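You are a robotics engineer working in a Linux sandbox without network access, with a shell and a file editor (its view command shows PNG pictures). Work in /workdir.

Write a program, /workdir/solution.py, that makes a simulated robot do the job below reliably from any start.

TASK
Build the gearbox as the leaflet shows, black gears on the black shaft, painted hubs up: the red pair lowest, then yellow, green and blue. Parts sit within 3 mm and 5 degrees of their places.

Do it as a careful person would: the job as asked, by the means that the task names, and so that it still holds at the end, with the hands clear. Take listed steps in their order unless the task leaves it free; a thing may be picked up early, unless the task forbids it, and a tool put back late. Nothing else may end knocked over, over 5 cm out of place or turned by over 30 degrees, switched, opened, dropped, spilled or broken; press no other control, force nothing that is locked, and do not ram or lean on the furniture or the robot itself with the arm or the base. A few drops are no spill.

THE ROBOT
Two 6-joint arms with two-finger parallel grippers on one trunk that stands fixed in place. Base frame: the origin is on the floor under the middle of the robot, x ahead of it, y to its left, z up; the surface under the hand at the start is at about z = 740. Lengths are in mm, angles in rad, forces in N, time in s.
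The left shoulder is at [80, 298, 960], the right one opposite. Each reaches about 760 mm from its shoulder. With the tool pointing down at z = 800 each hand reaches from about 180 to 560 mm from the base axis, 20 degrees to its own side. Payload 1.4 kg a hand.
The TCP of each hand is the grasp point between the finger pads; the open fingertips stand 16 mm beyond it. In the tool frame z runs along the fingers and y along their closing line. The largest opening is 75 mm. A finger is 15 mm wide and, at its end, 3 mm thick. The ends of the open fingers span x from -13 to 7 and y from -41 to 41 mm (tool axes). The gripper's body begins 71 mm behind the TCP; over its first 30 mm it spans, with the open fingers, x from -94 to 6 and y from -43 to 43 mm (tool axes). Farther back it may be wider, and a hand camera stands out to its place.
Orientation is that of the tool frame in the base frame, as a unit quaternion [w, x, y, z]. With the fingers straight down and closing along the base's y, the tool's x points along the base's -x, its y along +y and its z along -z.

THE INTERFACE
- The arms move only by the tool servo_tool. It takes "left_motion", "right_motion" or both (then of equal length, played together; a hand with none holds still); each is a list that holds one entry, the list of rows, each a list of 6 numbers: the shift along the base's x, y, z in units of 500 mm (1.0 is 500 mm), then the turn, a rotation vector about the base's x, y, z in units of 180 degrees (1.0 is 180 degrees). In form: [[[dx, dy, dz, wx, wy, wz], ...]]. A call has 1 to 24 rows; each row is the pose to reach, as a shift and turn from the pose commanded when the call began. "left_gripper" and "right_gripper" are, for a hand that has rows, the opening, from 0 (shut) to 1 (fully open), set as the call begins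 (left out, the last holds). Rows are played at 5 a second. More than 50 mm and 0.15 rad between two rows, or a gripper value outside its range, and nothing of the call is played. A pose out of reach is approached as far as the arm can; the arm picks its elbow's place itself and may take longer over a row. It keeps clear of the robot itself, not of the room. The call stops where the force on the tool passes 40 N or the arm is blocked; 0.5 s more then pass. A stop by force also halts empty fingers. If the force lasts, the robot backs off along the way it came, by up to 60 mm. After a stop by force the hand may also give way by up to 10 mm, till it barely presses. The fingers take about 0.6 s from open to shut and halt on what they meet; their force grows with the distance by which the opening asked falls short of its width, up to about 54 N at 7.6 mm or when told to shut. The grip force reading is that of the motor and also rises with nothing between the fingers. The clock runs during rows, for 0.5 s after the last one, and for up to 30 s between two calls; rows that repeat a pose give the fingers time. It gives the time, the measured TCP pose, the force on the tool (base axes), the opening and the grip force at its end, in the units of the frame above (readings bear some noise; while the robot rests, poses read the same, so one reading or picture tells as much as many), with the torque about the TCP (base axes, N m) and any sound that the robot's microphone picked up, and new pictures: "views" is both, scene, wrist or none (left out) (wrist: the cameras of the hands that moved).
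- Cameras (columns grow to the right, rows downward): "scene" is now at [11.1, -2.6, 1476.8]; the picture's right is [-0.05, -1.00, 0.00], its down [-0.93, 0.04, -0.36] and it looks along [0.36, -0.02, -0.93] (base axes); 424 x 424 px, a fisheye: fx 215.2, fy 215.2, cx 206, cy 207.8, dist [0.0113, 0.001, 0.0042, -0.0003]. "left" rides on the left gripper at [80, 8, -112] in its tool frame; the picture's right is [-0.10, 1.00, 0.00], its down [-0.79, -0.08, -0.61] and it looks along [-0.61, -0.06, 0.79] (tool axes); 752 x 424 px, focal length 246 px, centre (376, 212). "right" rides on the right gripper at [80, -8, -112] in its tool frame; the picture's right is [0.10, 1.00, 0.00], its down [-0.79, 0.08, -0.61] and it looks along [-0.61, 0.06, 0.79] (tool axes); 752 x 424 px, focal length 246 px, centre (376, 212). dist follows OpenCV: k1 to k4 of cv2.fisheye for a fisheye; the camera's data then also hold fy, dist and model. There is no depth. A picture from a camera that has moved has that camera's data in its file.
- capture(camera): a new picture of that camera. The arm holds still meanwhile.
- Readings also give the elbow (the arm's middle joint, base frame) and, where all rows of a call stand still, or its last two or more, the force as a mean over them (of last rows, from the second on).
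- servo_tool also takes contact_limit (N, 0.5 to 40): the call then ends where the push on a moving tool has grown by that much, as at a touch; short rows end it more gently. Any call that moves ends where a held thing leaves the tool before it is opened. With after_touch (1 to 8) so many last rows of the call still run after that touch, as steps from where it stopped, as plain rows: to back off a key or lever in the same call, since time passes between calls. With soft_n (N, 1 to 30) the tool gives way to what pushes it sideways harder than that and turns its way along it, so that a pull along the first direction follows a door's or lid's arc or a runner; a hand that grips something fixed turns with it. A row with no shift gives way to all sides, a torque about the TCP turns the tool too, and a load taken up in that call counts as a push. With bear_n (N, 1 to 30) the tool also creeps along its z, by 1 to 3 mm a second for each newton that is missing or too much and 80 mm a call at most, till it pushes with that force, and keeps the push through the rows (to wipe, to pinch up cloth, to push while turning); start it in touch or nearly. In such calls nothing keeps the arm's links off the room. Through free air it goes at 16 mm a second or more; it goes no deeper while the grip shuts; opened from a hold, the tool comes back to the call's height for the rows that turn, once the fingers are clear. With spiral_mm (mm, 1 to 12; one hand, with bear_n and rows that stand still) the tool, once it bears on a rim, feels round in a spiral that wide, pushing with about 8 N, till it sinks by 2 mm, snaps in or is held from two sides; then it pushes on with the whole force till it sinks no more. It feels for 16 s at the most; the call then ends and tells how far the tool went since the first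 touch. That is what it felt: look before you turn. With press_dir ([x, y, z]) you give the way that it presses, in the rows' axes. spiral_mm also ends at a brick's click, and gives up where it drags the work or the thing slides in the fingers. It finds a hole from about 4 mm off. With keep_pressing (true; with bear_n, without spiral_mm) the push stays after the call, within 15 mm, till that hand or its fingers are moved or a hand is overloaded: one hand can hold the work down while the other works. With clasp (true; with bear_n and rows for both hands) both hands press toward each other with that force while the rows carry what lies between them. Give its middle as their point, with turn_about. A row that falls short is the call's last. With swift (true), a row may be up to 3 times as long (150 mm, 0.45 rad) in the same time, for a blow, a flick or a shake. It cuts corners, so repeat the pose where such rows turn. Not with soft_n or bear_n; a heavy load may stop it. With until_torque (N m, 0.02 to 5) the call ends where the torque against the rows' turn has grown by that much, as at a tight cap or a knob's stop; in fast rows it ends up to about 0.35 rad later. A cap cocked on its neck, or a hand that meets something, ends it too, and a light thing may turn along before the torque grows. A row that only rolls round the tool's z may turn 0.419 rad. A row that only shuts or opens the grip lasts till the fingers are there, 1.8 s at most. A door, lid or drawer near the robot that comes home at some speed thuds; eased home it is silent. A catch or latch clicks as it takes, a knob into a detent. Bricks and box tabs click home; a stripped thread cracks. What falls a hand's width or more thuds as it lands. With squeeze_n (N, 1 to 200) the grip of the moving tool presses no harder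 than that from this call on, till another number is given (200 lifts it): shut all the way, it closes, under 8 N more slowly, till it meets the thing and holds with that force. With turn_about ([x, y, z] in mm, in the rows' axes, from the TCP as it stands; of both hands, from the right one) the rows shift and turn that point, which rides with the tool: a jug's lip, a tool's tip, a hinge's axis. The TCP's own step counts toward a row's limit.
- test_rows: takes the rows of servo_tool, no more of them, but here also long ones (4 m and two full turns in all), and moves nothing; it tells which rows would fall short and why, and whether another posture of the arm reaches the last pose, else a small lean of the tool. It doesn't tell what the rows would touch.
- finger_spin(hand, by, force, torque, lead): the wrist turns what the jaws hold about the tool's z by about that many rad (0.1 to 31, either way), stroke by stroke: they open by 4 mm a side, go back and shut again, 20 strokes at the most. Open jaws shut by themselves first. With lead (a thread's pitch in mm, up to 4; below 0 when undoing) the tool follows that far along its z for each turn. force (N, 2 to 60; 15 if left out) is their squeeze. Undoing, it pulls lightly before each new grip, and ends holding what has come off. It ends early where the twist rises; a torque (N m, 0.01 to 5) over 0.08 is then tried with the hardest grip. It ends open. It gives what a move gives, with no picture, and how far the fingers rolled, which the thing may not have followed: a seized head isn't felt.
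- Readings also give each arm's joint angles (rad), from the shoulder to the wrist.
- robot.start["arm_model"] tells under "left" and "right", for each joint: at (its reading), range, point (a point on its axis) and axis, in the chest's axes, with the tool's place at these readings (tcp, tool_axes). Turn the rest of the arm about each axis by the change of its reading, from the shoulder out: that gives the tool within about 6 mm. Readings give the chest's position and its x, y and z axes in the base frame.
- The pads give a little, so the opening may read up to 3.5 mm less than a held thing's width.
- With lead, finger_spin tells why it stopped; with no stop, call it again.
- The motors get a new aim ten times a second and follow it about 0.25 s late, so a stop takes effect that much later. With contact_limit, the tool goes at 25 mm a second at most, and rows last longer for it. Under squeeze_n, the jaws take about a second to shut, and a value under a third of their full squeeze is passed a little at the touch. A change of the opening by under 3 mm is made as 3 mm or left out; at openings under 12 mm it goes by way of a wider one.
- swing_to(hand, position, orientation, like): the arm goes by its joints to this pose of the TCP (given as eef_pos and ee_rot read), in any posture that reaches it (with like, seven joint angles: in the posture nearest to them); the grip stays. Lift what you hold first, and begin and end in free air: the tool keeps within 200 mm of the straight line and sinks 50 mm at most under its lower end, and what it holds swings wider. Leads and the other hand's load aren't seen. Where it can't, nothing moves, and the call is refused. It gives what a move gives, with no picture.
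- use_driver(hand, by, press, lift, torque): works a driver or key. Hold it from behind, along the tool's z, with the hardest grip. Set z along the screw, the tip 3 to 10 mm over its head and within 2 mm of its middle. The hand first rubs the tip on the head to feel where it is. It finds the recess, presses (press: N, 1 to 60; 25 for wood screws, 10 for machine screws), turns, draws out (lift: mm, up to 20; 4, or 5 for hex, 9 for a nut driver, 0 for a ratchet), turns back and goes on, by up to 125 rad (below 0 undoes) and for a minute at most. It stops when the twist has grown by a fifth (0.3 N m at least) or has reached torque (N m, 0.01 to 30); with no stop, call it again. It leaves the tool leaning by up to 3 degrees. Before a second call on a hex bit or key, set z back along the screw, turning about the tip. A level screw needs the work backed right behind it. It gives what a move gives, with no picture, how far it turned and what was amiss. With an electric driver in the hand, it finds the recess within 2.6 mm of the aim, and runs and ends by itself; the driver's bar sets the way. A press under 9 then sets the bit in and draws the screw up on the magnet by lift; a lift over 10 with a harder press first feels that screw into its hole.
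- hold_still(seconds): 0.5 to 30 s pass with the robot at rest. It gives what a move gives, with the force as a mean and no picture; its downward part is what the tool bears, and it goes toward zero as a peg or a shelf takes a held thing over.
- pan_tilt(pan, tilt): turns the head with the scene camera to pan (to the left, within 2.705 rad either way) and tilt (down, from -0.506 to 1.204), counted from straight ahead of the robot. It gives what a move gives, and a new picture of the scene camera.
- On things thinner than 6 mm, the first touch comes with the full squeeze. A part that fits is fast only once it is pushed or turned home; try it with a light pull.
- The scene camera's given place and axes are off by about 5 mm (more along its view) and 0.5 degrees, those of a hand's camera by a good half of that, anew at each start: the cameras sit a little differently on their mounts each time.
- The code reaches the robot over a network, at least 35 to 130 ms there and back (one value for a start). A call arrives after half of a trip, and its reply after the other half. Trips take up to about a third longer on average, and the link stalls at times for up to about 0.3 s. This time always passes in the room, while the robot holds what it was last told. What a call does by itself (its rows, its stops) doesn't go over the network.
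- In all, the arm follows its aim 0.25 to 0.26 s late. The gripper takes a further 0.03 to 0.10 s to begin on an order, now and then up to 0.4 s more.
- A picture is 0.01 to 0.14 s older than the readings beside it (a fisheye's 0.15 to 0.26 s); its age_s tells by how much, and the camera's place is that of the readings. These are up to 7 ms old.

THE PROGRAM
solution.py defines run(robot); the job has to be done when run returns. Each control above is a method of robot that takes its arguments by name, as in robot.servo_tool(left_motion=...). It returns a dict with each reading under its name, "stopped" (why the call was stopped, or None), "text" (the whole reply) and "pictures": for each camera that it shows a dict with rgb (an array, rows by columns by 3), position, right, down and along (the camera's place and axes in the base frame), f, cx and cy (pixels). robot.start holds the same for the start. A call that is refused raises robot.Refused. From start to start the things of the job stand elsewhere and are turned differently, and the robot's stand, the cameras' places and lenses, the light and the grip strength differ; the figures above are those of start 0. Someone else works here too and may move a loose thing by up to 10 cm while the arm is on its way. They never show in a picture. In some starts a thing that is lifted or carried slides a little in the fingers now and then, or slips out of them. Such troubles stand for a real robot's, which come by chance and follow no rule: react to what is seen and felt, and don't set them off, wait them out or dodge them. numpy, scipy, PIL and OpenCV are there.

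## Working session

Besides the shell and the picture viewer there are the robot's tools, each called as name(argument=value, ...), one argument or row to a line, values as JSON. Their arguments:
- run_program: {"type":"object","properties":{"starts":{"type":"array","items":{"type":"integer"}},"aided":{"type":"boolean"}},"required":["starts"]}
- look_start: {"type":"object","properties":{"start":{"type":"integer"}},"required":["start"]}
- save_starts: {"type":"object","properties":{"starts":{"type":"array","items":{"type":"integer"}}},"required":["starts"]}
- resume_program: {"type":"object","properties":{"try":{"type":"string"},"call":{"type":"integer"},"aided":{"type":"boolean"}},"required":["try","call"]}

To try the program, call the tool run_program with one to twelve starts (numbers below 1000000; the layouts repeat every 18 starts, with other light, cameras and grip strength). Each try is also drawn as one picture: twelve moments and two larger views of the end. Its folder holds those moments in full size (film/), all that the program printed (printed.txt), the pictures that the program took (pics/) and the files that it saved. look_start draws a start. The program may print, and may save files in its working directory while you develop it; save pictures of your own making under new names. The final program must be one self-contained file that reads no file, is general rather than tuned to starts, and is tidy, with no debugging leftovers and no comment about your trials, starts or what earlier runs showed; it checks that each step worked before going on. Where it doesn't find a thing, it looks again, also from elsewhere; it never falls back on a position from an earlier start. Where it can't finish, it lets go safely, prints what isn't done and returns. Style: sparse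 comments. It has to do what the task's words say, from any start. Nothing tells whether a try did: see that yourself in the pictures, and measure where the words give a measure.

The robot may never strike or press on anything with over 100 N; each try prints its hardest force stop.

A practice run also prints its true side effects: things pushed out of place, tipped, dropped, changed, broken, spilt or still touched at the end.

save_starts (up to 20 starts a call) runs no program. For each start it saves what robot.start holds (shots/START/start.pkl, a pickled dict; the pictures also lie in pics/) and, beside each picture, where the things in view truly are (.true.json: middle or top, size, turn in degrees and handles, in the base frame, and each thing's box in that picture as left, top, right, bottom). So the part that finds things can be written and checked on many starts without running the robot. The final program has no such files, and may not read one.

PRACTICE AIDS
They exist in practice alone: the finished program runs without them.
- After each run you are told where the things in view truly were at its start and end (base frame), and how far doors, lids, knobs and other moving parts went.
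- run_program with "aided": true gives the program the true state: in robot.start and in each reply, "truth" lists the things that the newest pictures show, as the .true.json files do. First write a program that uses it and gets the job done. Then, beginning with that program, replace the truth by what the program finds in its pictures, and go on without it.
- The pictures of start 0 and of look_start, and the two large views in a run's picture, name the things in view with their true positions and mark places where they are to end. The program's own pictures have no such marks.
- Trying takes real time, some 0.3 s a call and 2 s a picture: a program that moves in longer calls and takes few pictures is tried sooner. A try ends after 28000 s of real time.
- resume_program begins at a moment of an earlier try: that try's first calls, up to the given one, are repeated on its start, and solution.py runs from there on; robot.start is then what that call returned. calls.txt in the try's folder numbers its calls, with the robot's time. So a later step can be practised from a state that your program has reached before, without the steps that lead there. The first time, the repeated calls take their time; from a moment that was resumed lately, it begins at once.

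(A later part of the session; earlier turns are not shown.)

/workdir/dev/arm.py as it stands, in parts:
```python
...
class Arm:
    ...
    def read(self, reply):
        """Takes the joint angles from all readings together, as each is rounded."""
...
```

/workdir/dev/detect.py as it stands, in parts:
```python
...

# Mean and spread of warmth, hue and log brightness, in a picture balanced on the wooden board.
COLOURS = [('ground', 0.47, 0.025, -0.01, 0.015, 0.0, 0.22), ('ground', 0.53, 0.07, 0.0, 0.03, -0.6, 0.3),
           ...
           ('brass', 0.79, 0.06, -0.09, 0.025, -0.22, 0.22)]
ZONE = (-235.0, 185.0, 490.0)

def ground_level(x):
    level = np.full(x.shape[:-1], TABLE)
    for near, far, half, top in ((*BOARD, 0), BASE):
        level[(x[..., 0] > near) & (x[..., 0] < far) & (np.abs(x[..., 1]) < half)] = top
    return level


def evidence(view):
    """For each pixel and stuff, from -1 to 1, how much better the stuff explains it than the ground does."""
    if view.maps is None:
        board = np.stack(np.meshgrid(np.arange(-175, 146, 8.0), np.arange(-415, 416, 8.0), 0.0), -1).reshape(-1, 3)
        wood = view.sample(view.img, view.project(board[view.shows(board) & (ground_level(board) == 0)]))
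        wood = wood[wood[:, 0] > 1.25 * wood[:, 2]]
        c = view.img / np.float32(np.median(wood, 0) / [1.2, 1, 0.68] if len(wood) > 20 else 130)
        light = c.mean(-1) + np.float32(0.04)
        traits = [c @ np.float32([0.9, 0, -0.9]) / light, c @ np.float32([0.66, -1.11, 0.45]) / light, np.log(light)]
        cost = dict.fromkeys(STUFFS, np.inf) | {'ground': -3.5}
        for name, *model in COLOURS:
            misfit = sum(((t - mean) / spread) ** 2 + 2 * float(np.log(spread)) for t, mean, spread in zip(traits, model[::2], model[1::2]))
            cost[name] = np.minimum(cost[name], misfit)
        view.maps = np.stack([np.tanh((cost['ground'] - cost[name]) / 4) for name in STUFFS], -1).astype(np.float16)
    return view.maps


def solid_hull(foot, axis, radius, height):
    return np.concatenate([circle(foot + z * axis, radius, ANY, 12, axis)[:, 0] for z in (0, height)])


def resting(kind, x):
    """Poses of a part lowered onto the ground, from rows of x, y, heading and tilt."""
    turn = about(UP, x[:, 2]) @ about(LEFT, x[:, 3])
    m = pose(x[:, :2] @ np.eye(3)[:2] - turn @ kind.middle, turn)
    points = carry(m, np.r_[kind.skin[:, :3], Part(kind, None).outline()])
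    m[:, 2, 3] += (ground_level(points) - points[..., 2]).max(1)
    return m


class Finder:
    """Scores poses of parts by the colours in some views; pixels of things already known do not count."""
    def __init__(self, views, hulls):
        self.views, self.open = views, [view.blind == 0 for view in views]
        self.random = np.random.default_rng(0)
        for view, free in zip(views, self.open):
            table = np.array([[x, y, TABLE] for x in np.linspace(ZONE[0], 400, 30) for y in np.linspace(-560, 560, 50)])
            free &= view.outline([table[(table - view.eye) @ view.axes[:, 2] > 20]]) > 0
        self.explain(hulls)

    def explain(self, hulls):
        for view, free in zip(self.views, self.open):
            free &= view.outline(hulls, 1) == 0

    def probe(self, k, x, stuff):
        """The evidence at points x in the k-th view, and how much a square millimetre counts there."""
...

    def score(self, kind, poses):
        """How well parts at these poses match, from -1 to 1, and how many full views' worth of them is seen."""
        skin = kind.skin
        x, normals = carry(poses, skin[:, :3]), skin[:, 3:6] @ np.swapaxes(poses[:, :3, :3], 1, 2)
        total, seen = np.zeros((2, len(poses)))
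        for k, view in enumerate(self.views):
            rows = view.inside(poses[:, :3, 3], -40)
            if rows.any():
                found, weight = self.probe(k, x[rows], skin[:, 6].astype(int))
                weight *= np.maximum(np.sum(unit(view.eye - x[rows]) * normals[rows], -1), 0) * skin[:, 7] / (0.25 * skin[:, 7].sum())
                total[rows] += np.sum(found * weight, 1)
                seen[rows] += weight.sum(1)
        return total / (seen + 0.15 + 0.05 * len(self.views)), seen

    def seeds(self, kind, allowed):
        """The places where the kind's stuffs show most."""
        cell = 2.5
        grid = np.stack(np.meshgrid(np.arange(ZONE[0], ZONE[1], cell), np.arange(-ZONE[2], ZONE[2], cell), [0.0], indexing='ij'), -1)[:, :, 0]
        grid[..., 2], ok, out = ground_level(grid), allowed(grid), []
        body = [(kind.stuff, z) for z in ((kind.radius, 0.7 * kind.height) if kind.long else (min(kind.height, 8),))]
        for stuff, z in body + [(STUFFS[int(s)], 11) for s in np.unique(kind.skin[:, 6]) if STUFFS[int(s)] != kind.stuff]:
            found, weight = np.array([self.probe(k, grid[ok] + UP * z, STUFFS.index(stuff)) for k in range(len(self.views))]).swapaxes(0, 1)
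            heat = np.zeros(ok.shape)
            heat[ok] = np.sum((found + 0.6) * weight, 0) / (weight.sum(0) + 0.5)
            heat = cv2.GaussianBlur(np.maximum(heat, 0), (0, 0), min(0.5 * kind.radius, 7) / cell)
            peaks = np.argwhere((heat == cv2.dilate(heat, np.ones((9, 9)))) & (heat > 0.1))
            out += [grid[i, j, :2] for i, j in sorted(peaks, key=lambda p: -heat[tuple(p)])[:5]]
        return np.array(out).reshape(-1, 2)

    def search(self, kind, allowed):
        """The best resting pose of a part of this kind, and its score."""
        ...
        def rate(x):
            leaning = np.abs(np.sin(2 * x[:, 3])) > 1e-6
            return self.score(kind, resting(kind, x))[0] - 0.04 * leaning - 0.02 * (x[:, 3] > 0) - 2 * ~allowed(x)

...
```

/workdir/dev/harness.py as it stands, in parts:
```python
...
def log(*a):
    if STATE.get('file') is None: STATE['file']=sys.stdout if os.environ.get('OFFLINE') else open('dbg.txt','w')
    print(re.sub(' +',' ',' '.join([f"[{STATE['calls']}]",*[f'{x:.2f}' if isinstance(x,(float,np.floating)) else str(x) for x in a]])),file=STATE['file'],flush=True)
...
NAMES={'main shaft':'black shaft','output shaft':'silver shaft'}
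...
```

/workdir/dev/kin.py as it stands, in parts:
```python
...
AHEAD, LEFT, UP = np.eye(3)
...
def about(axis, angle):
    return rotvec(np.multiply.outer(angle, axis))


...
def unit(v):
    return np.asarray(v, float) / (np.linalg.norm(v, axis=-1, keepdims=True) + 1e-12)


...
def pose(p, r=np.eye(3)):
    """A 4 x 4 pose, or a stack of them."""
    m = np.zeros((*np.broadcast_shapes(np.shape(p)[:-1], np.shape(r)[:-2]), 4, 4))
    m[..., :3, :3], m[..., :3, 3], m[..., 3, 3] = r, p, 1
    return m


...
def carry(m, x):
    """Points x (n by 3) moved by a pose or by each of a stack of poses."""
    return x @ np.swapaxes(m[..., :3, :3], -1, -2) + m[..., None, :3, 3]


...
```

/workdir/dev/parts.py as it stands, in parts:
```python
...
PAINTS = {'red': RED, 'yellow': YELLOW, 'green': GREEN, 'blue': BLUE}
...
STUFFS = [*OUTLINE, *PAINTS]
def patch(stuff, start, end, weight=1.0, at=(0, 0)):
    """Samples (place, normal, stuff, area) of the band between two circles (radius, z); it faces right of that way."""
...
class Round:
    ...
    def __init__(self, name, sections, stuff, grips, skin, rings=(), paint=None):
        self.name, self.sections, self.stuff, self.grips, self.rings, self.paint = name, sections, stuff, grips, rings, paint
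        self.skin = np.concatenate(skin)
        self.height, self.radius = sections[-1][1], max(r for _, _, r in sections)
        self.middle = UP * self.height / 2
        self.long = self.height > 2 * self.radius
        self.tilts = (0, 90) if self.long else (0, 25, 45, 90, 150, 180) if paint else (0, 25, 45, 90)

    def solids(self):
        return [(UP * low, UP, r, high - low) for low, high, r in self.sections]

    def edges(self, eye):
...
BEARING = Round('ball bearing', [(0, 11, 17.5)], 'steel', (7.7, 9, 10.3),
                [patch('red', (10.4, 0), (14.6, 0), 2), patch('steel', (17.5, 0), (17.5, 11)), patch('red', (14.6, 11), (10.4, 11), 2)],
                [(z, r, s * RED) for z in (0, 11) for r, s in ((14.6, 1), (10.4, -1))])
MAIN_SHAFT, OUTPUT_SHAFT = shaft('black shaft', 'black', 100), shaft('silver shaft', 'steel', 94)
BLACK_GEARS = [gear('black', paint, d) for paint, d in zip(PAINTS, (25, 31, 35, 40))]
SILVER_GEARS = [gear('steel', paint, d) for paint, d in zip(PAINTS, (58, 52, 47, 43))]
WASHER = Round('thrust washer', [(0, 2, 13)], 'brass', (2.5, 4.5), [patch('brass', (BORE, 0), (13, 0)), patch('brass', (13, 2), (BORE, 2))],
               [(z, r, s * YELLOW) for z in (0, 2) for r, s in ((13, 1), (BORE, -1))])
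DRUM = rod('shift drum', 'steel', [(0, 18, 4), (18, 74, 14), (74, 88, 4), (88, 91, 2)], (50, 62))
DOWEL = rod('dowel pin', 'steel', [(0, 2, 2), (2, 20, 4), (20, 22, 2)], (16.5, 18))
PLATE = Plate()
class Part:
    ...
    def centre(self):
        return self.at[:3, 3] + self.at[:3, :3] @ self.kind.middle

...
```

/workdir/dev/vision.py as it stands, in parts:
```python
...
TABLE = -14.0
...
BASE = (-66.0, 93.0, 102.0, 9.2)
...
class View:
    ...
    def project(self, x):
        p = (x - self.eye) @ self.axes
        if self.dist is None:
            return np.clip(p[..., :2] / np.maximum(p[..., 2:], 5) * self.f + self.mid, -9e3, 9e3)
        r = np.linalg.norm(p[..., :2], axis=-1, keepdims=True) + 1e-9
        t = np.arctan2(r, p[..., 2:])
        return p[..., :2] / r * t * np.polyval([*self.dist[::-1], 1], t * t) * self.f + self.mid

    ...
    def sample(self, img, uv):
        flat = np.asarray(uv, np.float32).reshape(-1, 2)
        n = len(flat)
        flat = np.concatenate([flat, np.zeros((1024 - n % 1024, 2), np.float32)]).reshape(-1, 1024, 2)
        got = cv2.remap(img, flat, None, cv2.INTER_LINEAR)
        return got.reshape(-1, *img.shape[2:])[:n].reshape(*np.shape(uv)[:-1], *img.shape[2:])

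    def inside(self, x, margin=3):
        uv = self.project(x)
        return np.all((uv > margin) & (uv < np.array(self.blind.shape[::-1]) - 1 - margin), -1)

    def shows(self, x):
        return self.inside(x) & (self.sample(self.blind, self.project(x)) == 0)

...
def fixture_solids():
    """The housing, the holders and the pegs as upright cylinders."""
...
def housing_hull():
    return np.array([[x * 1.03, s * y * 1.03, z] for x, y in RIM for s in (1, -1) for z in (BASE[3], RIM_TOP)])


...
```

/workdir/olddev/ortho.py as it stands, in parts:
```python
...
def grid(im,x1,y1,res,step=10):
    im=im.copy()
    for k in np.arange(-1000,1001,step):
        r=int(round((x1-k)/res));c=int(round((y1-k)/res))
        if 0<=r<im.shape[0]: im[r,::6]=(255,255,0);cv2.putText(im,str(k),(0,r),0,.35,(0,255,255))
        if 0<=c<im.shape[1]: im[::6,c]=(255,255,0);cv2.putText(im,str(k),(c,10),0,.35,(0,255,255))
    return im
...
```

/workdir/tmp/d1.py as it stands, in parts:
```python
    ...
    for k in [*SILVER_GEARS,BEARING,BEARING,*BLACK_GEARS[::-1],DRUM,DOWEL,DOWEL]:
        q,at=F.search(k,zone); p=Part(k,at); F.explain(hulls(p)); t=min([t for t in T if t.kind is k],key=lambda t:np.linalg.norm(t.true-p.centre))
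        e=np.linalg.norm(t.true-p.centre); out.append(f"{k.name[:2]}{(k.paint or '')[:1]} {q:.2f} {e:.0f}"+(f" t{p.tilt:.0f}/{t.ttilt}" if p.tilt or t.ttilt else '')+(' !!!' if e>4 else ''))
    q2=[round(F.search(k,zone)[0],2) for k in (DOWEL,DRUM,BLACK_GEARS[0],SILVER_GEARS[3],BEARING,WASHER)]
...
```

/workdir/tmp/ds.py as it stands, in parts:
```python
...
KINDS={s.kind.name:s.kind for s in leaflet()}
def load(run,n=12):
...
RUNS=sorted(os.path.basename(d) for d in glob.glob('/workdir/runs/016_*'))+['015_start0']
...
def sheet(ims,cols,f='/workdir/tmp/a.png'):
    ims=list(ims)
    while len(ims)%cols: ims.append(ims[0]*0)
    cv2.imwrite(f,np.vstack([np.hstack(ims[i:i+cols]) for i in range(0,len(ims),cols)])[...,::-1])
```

```bash
cd /workdir && sed -i "s/(' !!!' if e>4 else '')/(f' !!!{p.centre.round()} seen {F0:.1f}' if e>4 else '')/; s/q,at=F.search(k,zone); p=Part(k,at);/q,at=F.search(k,zone); p=Part(k,at); F0=F.score(k,at[None])[1][0];/" tmp/d1.py && python3 tmp/d1.py 19 34 | tr '|' '\n' | grep '!!!'; python3 - <<'EOF'
import sys; sys.path.insert(0,'/workdir/tmp')
from ds import *
from detect import *
V,T=load('016_start19'); F=Finder(V,[housing_hull()]+[solid_hull(*s) for s in fixture_solids() if s[3]>15])
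ims=[]
for k in (2,3,4,10):
    v=V[k]; m=evidence(v).astype(np.float32); im=v.img.copy(); o=F.open[k]
    e=np.stack([m[...,0],m[...,1],m[...,3:].max(-1)],-1); e=(np.clip(e,0,1)*255); e[~o]=im[~o]*.4
    ims+=[cv2.resize(np.uint8(x[::-1,::-1]),None,fx=.6,fy=.6,interpolation=cv2.INTER_AREA) for x in (im,e)]
sheet(ims,4)
EOF
```

```text
sir 0.72 460 t90/0 !!![185.  91.  15.] seen 3.5
siy 0.63 163 t180/0 !!![ -11. -323.    7.] seen 3.5
sig 0.39 338 t180/25 !!![-175. -308.    7.] seen 1.6
sib 0.44 291 t0/27 !!![-165.  137.    6.] seen 4.6
ba 0.50 399 t43/0 !!![ 155. -341.    2.] seen 1.4
blb 0.35 608 t90/0 !!![  77. -421.   20.] seen 1.5
bly 0.25 271 t65/0 !!![-234.  -77.    3.] seen 0.6
blr 0.23 556 t69/90 !!![-235. -105.    0.] seen 0.4
sh 0.72 473 t0/0 !!![184.  45.  31.] seen 2.9
do 0.70 244 !!![181. 122.  -3.] seen 2.1
do 0.70 107 t90/0 !!![-185. -142.    4.] seen 2.0 false 0.67 0.57 0.21 0.51 0.48 -1.0
ba 0.41 200 t65/0 !!![-233.  131.    4.] seen 0.7
bly 0.53 559 t90/0 !!![ 157. -305.   15.] seen 1.9
blr 0.26 367 t90/0 !!![-231.  301.   -1.] seen 0.6
sh 0.46 423 !!![185. 118.  32.] seen 3.7
do 0.58 331 t90/0 !!![-229.  164.  -10.] seen 1.2 false 0.55 0.34 0.25 0.26 0.34 -1.0
```

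View /workdir/tmp/a.png

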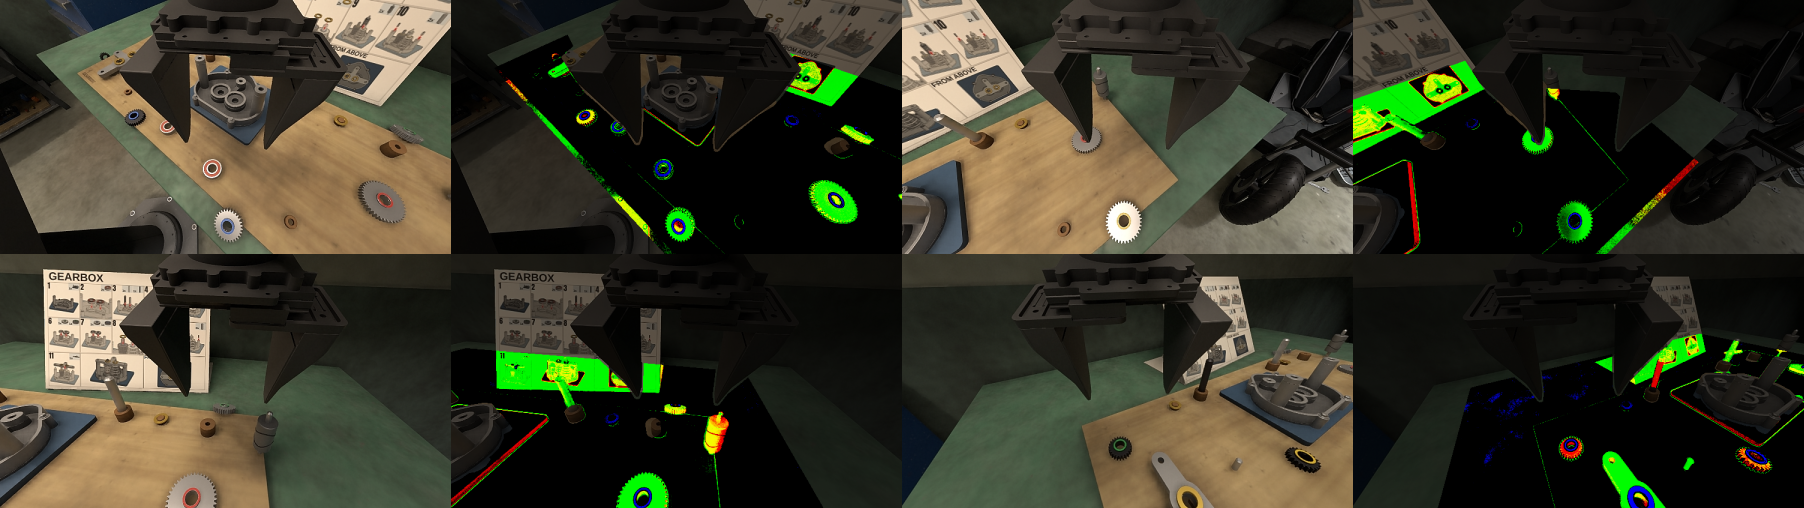

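```bash
cd /workdir && python3 - <<'EOF'
s=open('dev/detect.py').read()
a=s.index("    def score(");b=s.index("    def seeds(")
s=s[:a]+'''    def score(self, kind, poses):
        """How well parts at these poses match, from -1 to 1, and how many full views' worth of them is seen."""
        samples, n = np.r_[kind.skin, kind.halo], len(kind.skin)
        x, normals = carry(poses, samples[:, :3]), samples[:, 3:6] @ np.swapaxes(poses[:, :3, :3], 1, 2)
        total, seen = np.zeros((2, len(poses)))
        for k, view in enumerate(self.views):
            rows = view.inside(poses[:, :3, 3], -40)
            if rows.any():
                found, weight = self.probe(k, x[rows], samples[:, 6].astype(int))
                facing = np.sum(unit(view.eye - x[rows]) * normals[rows], -1)
                body = weight[:, :n] * np.maximum(facing[:, :n], 0) * kind.skin[:, 7] / (0.25 * kind.skin[:, 7].sum())
                beside = weight[:, n:] * np.maximum(0.5 - np.abs(facing[:, n:]), 0)
                spill = np.sum(np.maximum(found[:, n:], 0) * beside, 1) / (beside.sum(1) + 0.1)
                total[rows] += np.sum(found[:, :n] * body, 1) - 0.7 * spill * body.sum(1)
                seen[rows] += body.sum(1)
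        return total / (seen + 0.15 + 0.05 * len(self.views)), seen

'''+s[b:]
s=s.replace("np.linspace(ZONE[0], 400, 30)","np.linspace(-222, 400, 30)").replace("ZONE = (-235.0,","ZONE = (-225.0,")
s=s.replace("- 0.04 * leaning - 0.02 * (x[:, 3] > 0)","- 0.02 * leaning - 0.035 * np.abs(x[:, 3])")
s=s.replace('''def resting(''','''def fixture_hulls():
    corners = np.array([[BASE[0], -BASE[2], 0], [BASE[0], BASE[2], 0], [BASE[1], BASE[2], 0], [BASE[1], -BASE[2], 0]])
    sides = [np.array([a, b, a + UP * BASE[3], b + UP * BASE[3]]) for a, b in zip(corners, np.roll(corners, 1, 0))]
    return [housing_hull(), *sides, *[solid_hull(*solid) for solid in fixture_solids() if solid[3] > 15]]


def resting(''')
open('dev/detect.py','w').write(s)
s=open('dev/parts.py').read()
s=s.replace("""        self.long = self.height""","""        low, high, _ = max(sections, key=lambda s: s[2])
        self.halo = patch(stuff, (self.radius + 4.5, 0.8 * low + 0.2 * high), (self.radius + 4.5, 0.2 * low + 0.8 * high))
        self.long = self.height""")
s=s.replace("""
    def solids(self):
        discs""","""    halo = np.array([[x, y, 6, np.sign(x), 0, 0, STUFFS.index('steel'), 1] for x in (-19, 19) for y in (-70, -50, 50, 70)])

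    def solids(self):
        discs""")
open('dev/parts.py','w').write(s)
EOF
sed -i "s/\[housing_hull()\]+\[solid_hull(\*s) for s in fixture_solids() if s\[3\]>15\]/fixture_hulls()/" tmp/d1.py
(python3 tmp/d1.py 19 20 21 22 23 24 > tmp/o1.txt &  python3 tmp/d1.py 27 29 30 31 33 34 0 > tmp/o2.txt; wait); cat tmp/o1.txt tmp/o2.txt | sed 's/ t0\/0//g; s/black sh\|silver s\|thrust w\|end plat//g; s/0\.\([0-9]\)/.\1/g'
```

```text
start19 17s  .48| .52| .57| .53| .60|sir .60 1|siy .38 546 t69/0 !!![184. 107.  13.] seen 2.2|sig .33 3 t33/25|sib .42 291 t0/27 !!![-166.  137.    6.] seen 4.5|ba .54 0|ba .49 1|blb .28 607 t90/0 !!![  74. -420.   20.] seen 1.5|blg .38 1|bly .34 0|blr .12 3 t69/90|sh .27 493 !!![184.  65.  32.] seen 3.3|do .60 245 !!![182. 121.  -3.] seen 1.7|do .62 109 t90/0 !!![-189. -139.    3.] seen 2.0 false .62 .37 .14 .53 .25 -1.0
start20 18s  .49| .49| .62| .59| .62|sir .47 2 t180/0|siy .47 1|sig .50 1|sib .71 0|ba .53 0|ba .53 1|blb .25 1 t28/27|blg .34 1|bly .45 0|blr .49 0|sh .55 2|do .48 1|do .40 300 !!![185. 160.  -3.] seen 2.2 false .41 .31 -1.0 .34 .26 -1.0
start21 16s  .43| .54| .61| .61| .59|sir .62 0|siy .77 1|sig .50 1 t27/25|sib .63 1|ba .60 0|ba .53 1|blb .57 0|blg .52 0|bly .43 0|blr .17 537 t90/180 !!![-127. -287.   12.] seen 1.1|sh .47 1|do .41 179 !!![185. 155.  -3.] seen 2.2|do .38 1 false .26 .24 .13 .31 .3 -1.0
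start22 17s  .46| .50| .55| .47| .60|sir .55 1|siy .47 3 t41/32|sig .58 1|sib .45 552 t0/24 !!![-159.   86.    7.] seen 2.6|ba .54 1|ba .44 0 t39/40|blb .26 550 t31/0 !!![ 162. -361.    2.] seen .9|blg .50 0|bly .27 1|blr .40 0|sh .64 2|do .51 1|do .47 1 false .3 -.03 .09 .08 .09 -1.0
start23 16s  .39| .51| .61| .43| .60|sir .46 2 t180/0|siy .46 6 !!![-149. -323.    6.] seen 2.3|sig .41 2|sib .57 0 t39/39|ba .45 0|ba .40 1|blb .65 1|blg .45 0|bly .31 1 t49/45|blr .32 0|sh .70 2|do .38 1|do .30 1 false .26 .02 -1.0 .11 .09 -1.0
start24 19s  .40| .49| .61| .52| .66|sir .52 1 t180/0|siy .60 0|sig .53 1|sib .55 0 t29/31|ba .51 1|ba .51 0|blb .36 1 t36/36|blg .46 0|bly .50 0|blr .26 1|sh .65 1|do .39 284 !!![185. 118.  -3.] seen 3.1|do .30 1 false .29 .21 -.43 .31 .3 -1.0
start27 17s  .49| .47| .59| .47| .60|sir .43 1|siy .44 0|sig .53 0|sib .57 1|ba .52 0|ba .31 6 !!![-124. -342.    6.] seen 1.5|blb .47 1|blg .32 695 t75/0 !!![ -24. -353.   19.] seen 1.4|bly .47 0|blr .17 7 t37/180 !!![-219.  232.   -1.] seen .6|sh .50 3|do .48 1|do .45 1 false .21 .03 .05 .05 .09 -1.0
start29 20s  .47| .52| .64| .44| .61|sir .41 520 t90/25 !!![185.  76.  15.] seen 2.6|siy .39 3 t167/27|sig .38 96 t90/0 !!![  27. -362.   24.] seen 2.7|sib .48 7 !!![ -44. -351.    6.] seen 2.0|ba .51 0|ba .36 1 t54/52|blb .62 0|blg .40 0|bly .52 0|blr .49 0|sh .43 378 t90/0 !!![185. -14.   0.] seen 3.4|do .58 52 t90/0 !!![ 111. -377.    4.] seen 2.5|do .58 196 t90/0 !!![185.  59. -10.] seen 1.9 false .58 .35 .13 .48 .41 -1.0
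start30 17s  .45| .51| .60| .62| .65|sir .51 474 t90/22 !!![184. 109.  15.] seen 2.3|siy .61 1|sig .50 522 t90/35 !!![185.  86.  10.] seen 1.6|sib .65 0|ba .55 0|ba .37 115 t62/0 !!![  21. -365.   18.] seen 2.3|blb .54 1|blg .54 0|bly .44 0|blr .27 728 t90/0 !!![  29. -364.   13.] seen .6|sh .48 425 t90/0 !!![183.  29.   0.] seen 3.0|do .55 289 !!![179. 146.  -3.] seen 1.9|do .46 254 t90/0 !!![185. -25. -10.] seen 2.3 false .56 .41 .18 .27 .34 -1.0
start31 17s  .41| .47| .63| .60| .64|sir .64 2 t3/0|siy .69 0|sig .67 0|sib .71 0|ba .53 0|ba .54 0|blb .42 1 t34/37|blg .48 0|bly .30 1|blr .32 0 t1/0|sh .40 3|do .60 1|do .31 1 false .16 .05 -1.0 -.33 -.1 -1.0
start33 17s  .41| .51| .65| .61| .64|sir .57 1|siy .71 0|sig .60 0|sib .60 1|ba .48 1|ba .31 405 t36/0 !!![ 182. -245.    1.] seen 1.2|blb .60 0|blg .54 1|bly .29 533 t67/45 !!![  10. -321.   17.] seen 1.9|blr .39 0|sh .63 1|do .63 395 t90/0 !!![ 181. -226.  -10.] seen 1.9|do .57 378 t90/0 !!![ 185. -192.  -10.] seen 2.6 false .54 .31 .24 .39 .31 -1.0
start34 17s  .45| .50| .61| .68| .60|sir .69 0|siy .59 0|sig .62 0|sib .74 0|ba .48 1|ba .32 1|blb .52 1|blg .55 0|bly .41 0|blr .46 640 t158/0 !!![ 156. -304.    8.] seen 1.8|sh .40 0|do .62 1|do .41 1 false .26 .03 .24 -.22 -.09 -1.0
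start0 17s  .38| .47| .66| .63| .63|sir .64 1|siy .63 1|sig .60 1|sib .76 0|ba .30 381 t40/0 !!![182.  90.   1.] seen 1.6|ba .36 381 t15/0 !!![182.  92.  -4.] seen .7|blb .59 0|blg .49 0|bly .34 1|blr .41 0|sh .55 2|do .53 244 t90/0 !!![184.  15. -10.] seen 3.4|do .53 269 t90/0 !!![182.  40. -10.] seen 3.1 false .61 .44 .04 .39 .46 -1.0
```

```bash
cd /workdir && cat > tmp/d2.py <<'EOF'
import sys,time; sys.path.insert(0,'/workdir/tmp')
from ds import *
from detect import *
import json
R={}; seen=set()
for f in sorted(glob.glob('shots/*/pics/*.true.json')+glob.glob('shots/*/*.true.json')):
    T=json.load(open(f)); T=T if isinstance(T,list) else T.get('things',[])
    for t in T:
        if 'leaflet' in t['name'] and f.split('/')[1] not in seen: seen.add(f.split('/')[1]); print(f.split('/')[1],{k:v for k,v in t.items() if k not in('name','box')})
for run in RUNS[::2]:
    V,T=load(run)
    for v in V:
        board = np.stack(np.meshgrid(np.arange(-175, 146, 8.0), np.arange(-415, 416, 8.0), 0.0), -1).reshape(-1, 3)
        wood = v.sample(v.img, v.project(board[v.shows(board) & (ground_level(board) == 0)])); wood = wood[wood[:, 0] > 1.25 * wood[:, 2]]
        ref=np.median(wood,0)/[1.2,1,.68]
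        for p in T:
            if p.ttilt or not(p.kind.paint in PAINTS or p.kind is BEARING) or np.linalg.norm(p.centre-v.eye)>380: continue
            s=p.kind.skin; s=s[(s[:,6]>2)&(s[:,5]>0)]; x=carry(p.at,s[:,:3]); x=x[v.shows(x)]
            if len(x)==0: continue
            c=v.sample(v.img,v.project(x))/ref; m=c.mean(1)+.04
            R.setdefault(p.kind.name,[]).append(np.c_[c@[.9,0,-.9]/m,c@[.66,-1.11,.45]/m,np.log(m),v.sample(evidence(v)[...,int(s[0,6])].astype(np.float32),v.project(x))])
for k,r in sorted(R.items()): r=np.concatenate(r); print(k[:3],k[-10:],*np.percentile(r,[10,25,50,75,90],axis=0).T[:3],r[:,3].mean().round(2))
EOF
python3 tmp/d2.py | cut -c1-200
```

```text
bal ll bearing [0.44 0.6  0.78 0.91 1.02] [0.19 0.29 0.39 0.46 0.51] [-0.24 -0.16 -0.09 -0.    0.08] 0.52
bla e blue hub [-0.7  -0.64 -0.57 -0.5  -0.42] [0.05 0.05 0.06 0.07 0.09] [-0.4  -0.23 -0.09  0.02  0.1 ] 0.8
bla  green hub [-0.06 -0.04  0.    0.03  0.06] [-0.81 -0.71 -0.6  -0.5  -0.44] [-0.56 -0.4  -0.23 -0.09 -0.  ] 0.67
bla he red hub [0.71 0.83 0.95 1.04 1.15] [0.37 0.43 0.55 0.64 0.7 ] [-0.49 -0.36 -0.26 -0.1  -0.02] 0.56
bla yellow hub [0.52 0.58 0.67 0.74 0.86] [-0.23 -0.2  -0.17 -0.15 -0.13] [-0.29  0.03  0.2   0.31  0.36] 0.56
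sil e blue hub [-0.47 -0.4  -0.3  -0.21 -0.15] [0.03 0.04 0.06 0.07 0.08] [-0.2  -0.07  0.05  0.2   0.32] 0.76
sil  green hub [0.01 0.03 0.05 0.07 0.09] [-0.59 -0.5  -0.42 -0.31 -0.21] [-0.46 -0.26 -0.1  -0.01  0.06] 0.38
sil he red hub [0.31 0.44 0.61 0.78 0.93] [0.14 0.25 0.35 0.46 0.57] [-0.4  -0.22 -0.12  0.02  0.21] 0.17
sil yellow hub [0.31 0.45 0.54 0.62 0.71] [-0.16 -0.13 -0.1  -0.08 -0.04] [-0.08  0.07  0.22  0.33  0.39] 0.43
```

```bash
cd /workdir && python3 - <<'EOF'
import sys; sys.path.insert(0,'/workdir/tmp')
from ds import *
from detect import *
ims=[]
for run in RUNS:
    L=pickle.load(open(f'/workdir/runs/{run}/log.pkl','rb')); T=[t for _,_,r in L for t in r.get('truth') or []]
    o=np.array([t['centre'] for t in T if t['name']=='main shaft'][0])-[105,150,50]
    t=[t for t in T if 'leaflet' in t['name']]
    if t: t=t[0]; print(run,np.array(t['centre'])-o,t['size'],t.get('turn_deg',t.get('turn')),t['foot_top_z'])
    else: print(run,set(t['name'] for t in T)-set(NAMES)-set(KINDS))
    if len(ims)<6:
        V,_=load(run); xs=np.arange(330,110,-2.);ys=np.arange(460,-460,-2.)
        g=np.stack(np.broadcast_arrays(xs[:,None],ys,-14.),-1); S=[]
        for v in V:
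            c=v.sample(v.img,v.project(g)); c[~v.shows(g)]=np.nan; S.append(c)
        ims.append(np.nan_to_num(np.nanmedian(S,0)).astype(np.uint8))
sheet(ims,2)
EOF
```

```text
016_start19 {'gearbox case'}
016_start20 set()
016_start21 {'gearbox case', 'gearbox board'}
016_start22 {'gearbox case'}
016_start23 {'gearbox board'}
016_start24 set()
016_start27 {'gearbox case'}
016_start29 set()
016_start30 set()
016_start31 {'gearbox case', 'gearbox board'}
016_start33 {'gearbox case'}
016_start34 set()
015_start0 [280. -95. 119.] [420.0, 193.0, 265.0] None [740.0, 1005.0]
```

View /workdir/tmp/a.png

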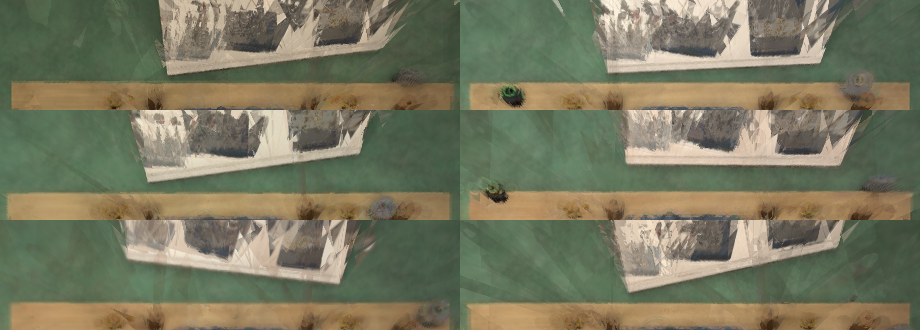

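```bash
cd /workdir && python3 - <<'EOF'
s=open('dev/detect.py').read()
a=s.index("# Mean and spread");b=s.index("ZONE =")
s=s[:a]+'''# Ranges of warmth, hue and log brightness, in a picture balanced on the wooden board.
COLOURS = [('steel', (-0.1, 0.41), (-0.08, 0.08), (-1.2, 9)), ('black', (-0.2, 0.38), (-0.1, 0.12), (-9, -0.5)),
           ('black', (-0.3, 0.66), (-0.14, 0.3), (-9, -1.15)), ('black', (-9, 9), (-9, 9), (-9, -1.65)),
           ('red', (0.1, 9), (0.14, 9), (-0.85, 9)), ('yellow', (0.3, 9), (-9, -0.05), (-0.2, 9)),
           ('green', (-0.3, 0.25), (-9, -0.3), (-0.85, 9)), ('blue', (-9, -0.1), (0, 9), (-0.7, 9)),
           ('brass', (0.6, 9), (-0.18, -0.035), (-0.8, 0.5))]
'''+s[b:]
a=s.index("        cost = dict.fromkeys");b=s.index("    return view.maps")
s=s[:a]+'''        depth = dict.fromkeys(STUFFS, -9.0)
        for name, *ranges in COLOURS:
            inside = [np.minimum(t - low, high - t) / soft for t, (low, high), soft in zip(traits, ranges, (0.035, 0.025, 0.15))]
            depth[name] = np.maximum(depth[name], np.min(inside, 0))
        view.maps = np.stack([np.tanh(depth[name]) for name in STUFFS], -1).astype(np.float16)
'''+s[b:]
s=s.replace("how much better the stuff explains it than the ground does","how surely it shows that stuff")
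s=s.replace('''    def score(''','''    def top_view(self, x, stuff):
        found, weight = np.array([self.probe(k, x, STUFFS.index(stuff)) for k in range(len(self.views))]).swapaxes(0, 1)
        return np.sum((found + 1) * weight, 0) / (2 * weight.sum(0) + 0.5)

    def leaflet(self):
        """The corners of the leaflet, which leans back behind the board, from its pale foot."""
        paper = self.top_view(np.stack(np.meshgrid(np.arange(100, 340, 2.0), np.arange(-500, 500, 2.0), TABLE, indexing='ij'), -1)[:, :, 0], 'steel')
        along = np.linspace(-205, 205, 24)
        marks = np.array([[x, y, 0, sign] for x, sign in ((3, 1), (-3, -1), (-8, -0.5)) for y in along]
                         + [[x, s * y, 0, sign] for s in (1, -1) for y, sign in ((206, 1), (216, -1)) for x in (3, 7)])
        x, y, turn = np.meshgrid(np.arange(165, 270, 2.0), np.arange(-200, 200, 4.0), np.radians(np.arange(-18, 19)))
        feet = pose(np.c_[x.ravel(), y.ravel(), np.full(x.size, TABLE)], about(UP, turn.ravel()))
        cells = np.clip(np.rint((carry(feet, marks[:, :3])[..., :2] - [100, -500]) / 2).astype(int), 0, np.array(paper.shape) - 1)
        foot = feet[np.argmax(paper[cells[..., 0], cells[..., 1]] @ marks[:, 3])]
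        return carry(foot, np.array([[x, y, z] for x, z in ((-3, 0), (150, 265), (190, 0)) for y in (-216, 216)], float))

    def score(''')
s=s.replace('''            found, weight = np.array([self.probe(k, grid[ok] + UP * z, STUFFS.index(stuff)) for k in range(len(self.views))]).swapaxes(0, 1)
            heat = np.zeros(ok.shape)
            heat[ok] = np.sum((found + 0.6) * weight, 0) / (weight.sum(0) + 0.5)
            heat = cv2.GaussianBlur(np.maximum(heat, 0), (0, 0),''','''            heat = np.zeros(ok.shape)
            heat[ok] = self.top_view(grid[ok] + UP * z, stuff)
            heat = cv2.GaussianBlur(heat, (0, 0),''').replace("(heat > 0.1)","(heat > 0.06)")
s+='''
    def find(self, kinds, allowed):
        """A part for each of these kinds that shows well enough, the surest first."""
        out, best = [], [(*self.search(kind, allowed), kind) for kind in kinds]
        while best:
            best.sort(key=lambda b: b[0] + 0.1 * np.log(b[2].skin[:, 7].sum()))
            merit, at, kind = best.pop()
            if merit > 0.05 and self.score(kind, at[None])[0][0] < merit - 0.03:
                best.append((*self.search(kind, allowed), kind))
            elif merit > 0.05:
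                out.append(Part(kind, at))
                out[-1].merit = merit  # DBG
                self.explain(part_hulls(out[-1]))
        return out
'''
s=s.replace('''def fixture_hulls''','''def part_hulls(part):
    return [solid_hull(*solid) for solid in part.solids(-1.5)]


def fixture_hulls''')
open('dev/detect.py','w').write(s)
EOF
cat > tmp/d1.py <<'EOF'
import sys,time; sys.path.insert(0,'/workdir/tmp')
from ds import *
from detect import *
def zone(x): return (x[...,0]>ZONE[0])&(x[...,0]<ZONE[1])&(abs(x[...,1])<ZONE[2])
HOME=[(MAIN_SHAFT,pose([105,150,0])),(OUTPUT_SHAFT,pose([105,-150,0])),(WASHER,pose([105,225,8])),(WASHER,pose([105,-225,8])),(PLATE,pose([-60,330,9],about(UP,np.pi/2)))]
for run in [r for r in RUNS if len(sys.argv)<2 or r.split('start')[1] in sys.argv[1:]]:
    V,T=load(run); t0=time.time(); out=[]
    F=Finder(V,fixture_hulls()); found=[]; L=F.leaflet(); F.explain([L])
    for k,at in HOME:
        q,seen=F.score(k,at[None]); out.append(f'{q[0]*100:.0f}'); found.append(Part(k,at))
    for p in found: F.explain(part_hulls(p))
    P=F.find([*SILVER_GEARS,BEARING,BEARING,*BLACK_GEARS[::-1],DRUM,DOWEL,DOWEL],zone)
    for p in P:
        k=p.kind; t=min([t for t in T if t.kind is k],key=lambda t:np.linalg.norm(t.true-p.centre))
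        e=np.linalg.norm(t.true-p.centre); out.append(f"{k.name[:2]}{(k.paint or '')[:1]} {p.merit*100:.0f}"+(f' e{e:.0f}' if e>1.5 else '')+(f" t{p.tilt:.0f}/{t.ttilt}" if p.tilt>1 or t.ttilt else '')+(f' !!!{p.centre.round()}' if e>4 else ''))
    t1=time.time()-t0; q2=[round(100*F.search(k,zone)[0]) for k in (DOWEL,DRUM,BLACK_GEARS[0],BEARING)]
    print(run[9:],len(P),f'{t1:.0f}s','|'.join(out),'false',*q2,flush=True)
EOF
(python3 tmp/d1.py 19 20 21 22 23 24 > tmp/o1.txt &  python3 tmp/d1.py 27 29 30 31 33 34 0 > tmp/o2.txt; wait); cat tmp/o1.txt tmp/o2.txt
```

```text
19 13 21s 46|47|54|52|64|sir 76|ba 67|ba 65|siy 54|blb 54|blg 55|sib 55 t25/27|sh 46 e2|bly 52|do 58 e358 t90/0 !!![ 152. -340.    4.]|do 48|blr 30 e3 t62/90|sig 17 e4 t35/25 false 32 -2 8 -7
20 13 15s 38|45|55|56|62|sir 66|sib 71|ba 72|ba 68|blr 69|sh 53 e2|siy 52|do 65 e107 t90/0 !!![  34. -376.    4.]|bly 50|blg 46 e2 t4/0|sig 37 t180/0|blb 35 t32/27|do 53 false 41 0 1 -11
21 13 21s 31|52|58|54|59|sir 77|siy 77|ba 72|sib 64|ba 65|blb 61|sh 51 e2|bly 54|sig 53 t26/25|do 39|blr 27 e10 t59/180 !!![-213.  236.    0.]|blg 41 t7/0|do 32 e138 t90/0 !!![88. 76. 13.] false 35 -1 5 -37
22 13 21s 46|43|46|42|61|sh 64 e2|sir 62|ba 66|blr 65|ba 59 t38/40|blb 54|blg 55 t3/0|siy 42 e3 t10/32|bly 46 t3/0|sig 59|sib 39 e5 t32/24 !!![ 161. -360.    3.]|do 55 e2|do 47 false 26 0 12 -14
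23 13 22s 38|46|56|38|61|sh 72|sir 69|ba 67|sib 61 t41/39|siy 54 e7 !!![-149. -324.    6.]|blb 56|blg 58|blr 62|ba 56|do 58 e362 t90/0 !!![ 112. -377.    4.]|sig 33 e2|bly 36 t46/45|do 43 false 36 2 3 -25
24 13 18s 41|47|58|51|65|sir 78|siy 71|sh 64|ba 66|ba 65|blg 61|sib 55 t32/31|sig 49 e2 t4/0|blb 44 e2 t32/36|blr 50 e2 t6/0|bly 43|do 35 e244 t90/0 !!![ 87. -81.  13.]|do 33 false 32 2 5 -12
27 13 20s 42|49|59|44|61|blb 63|sh 56 e6 !!![ -29. -347.   46.]|ba 66|sir 53 e2|sib 57|sig 54 t2/0|siy 48|blg 53|bly 52|ba 45 e6 !!![-124. -342.    5.]|do 51|do 48|blr 17 t180/180 false 31 7 4 10
29 13 18s 48|45|60|42|62|sh 62 e2|ba 67|sir 55 e6 t20/25 !!![-188. -292.    4.]|blr 67|blb 56|sib 51 e6 !!![ -44. -350.    6.]|siy 48 e2 t149/27|blg 52|bly 53|ba 48 t54/52|sig 40 e2|do 57|do 48 e4 false 14 0 2 -2
30 13 18s 28|47|53|56|66|sib 72|sir 66 t22/22|sh 65|ba 75|siy 64|blb 63|ba 64|blg 51|bly 51|sig 52 t37/35|do 62|blr 50|do 32 e2 false 23 0 6 -7
31 13 20s 29|49|56|56|66|sir 75 e2 t3/0|siy 74|sib 72|ba 71|ba 71|sig 61 e2 t5/0|blr 67|blb 51 t34/37|sh 43 e5 !!![-166. -252.   46.]|blg 48 e2 t6/0|do 64|bly 46|do 32 e2 false 22 5 9 3
33 13 20s 37|45|59|57|64|siy 75|sh 69|sir 68|sib 63|blb 63|ba 64|ba 59|blg 55 t3/0|blr 57|do 61 e233 t90/0 !!![ -77. -207.    4.]|sig 61|bly 39 t42/45|do 40 false 33 0 6 -20
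34 13 22s 39|51|57|63|61|sir 81|sib 76|siy 68|sig 67|blb 65|ba 65|ba 62|blg 58|bly 58|sh 44|blr 56|do 63 e2|do 47 false 29 1 6 -21
0 13 18s 35|37|60|59|65|sib 78|sir 72|siy 64|sig 60 t3/0|sh 57 e2|blb 56|blr 62 t1/0|ba 56|bly 48|ba 47|blg 32 e2 t5/0|do 45 e2|do 34 e2 false 30 -5 1 -22
```

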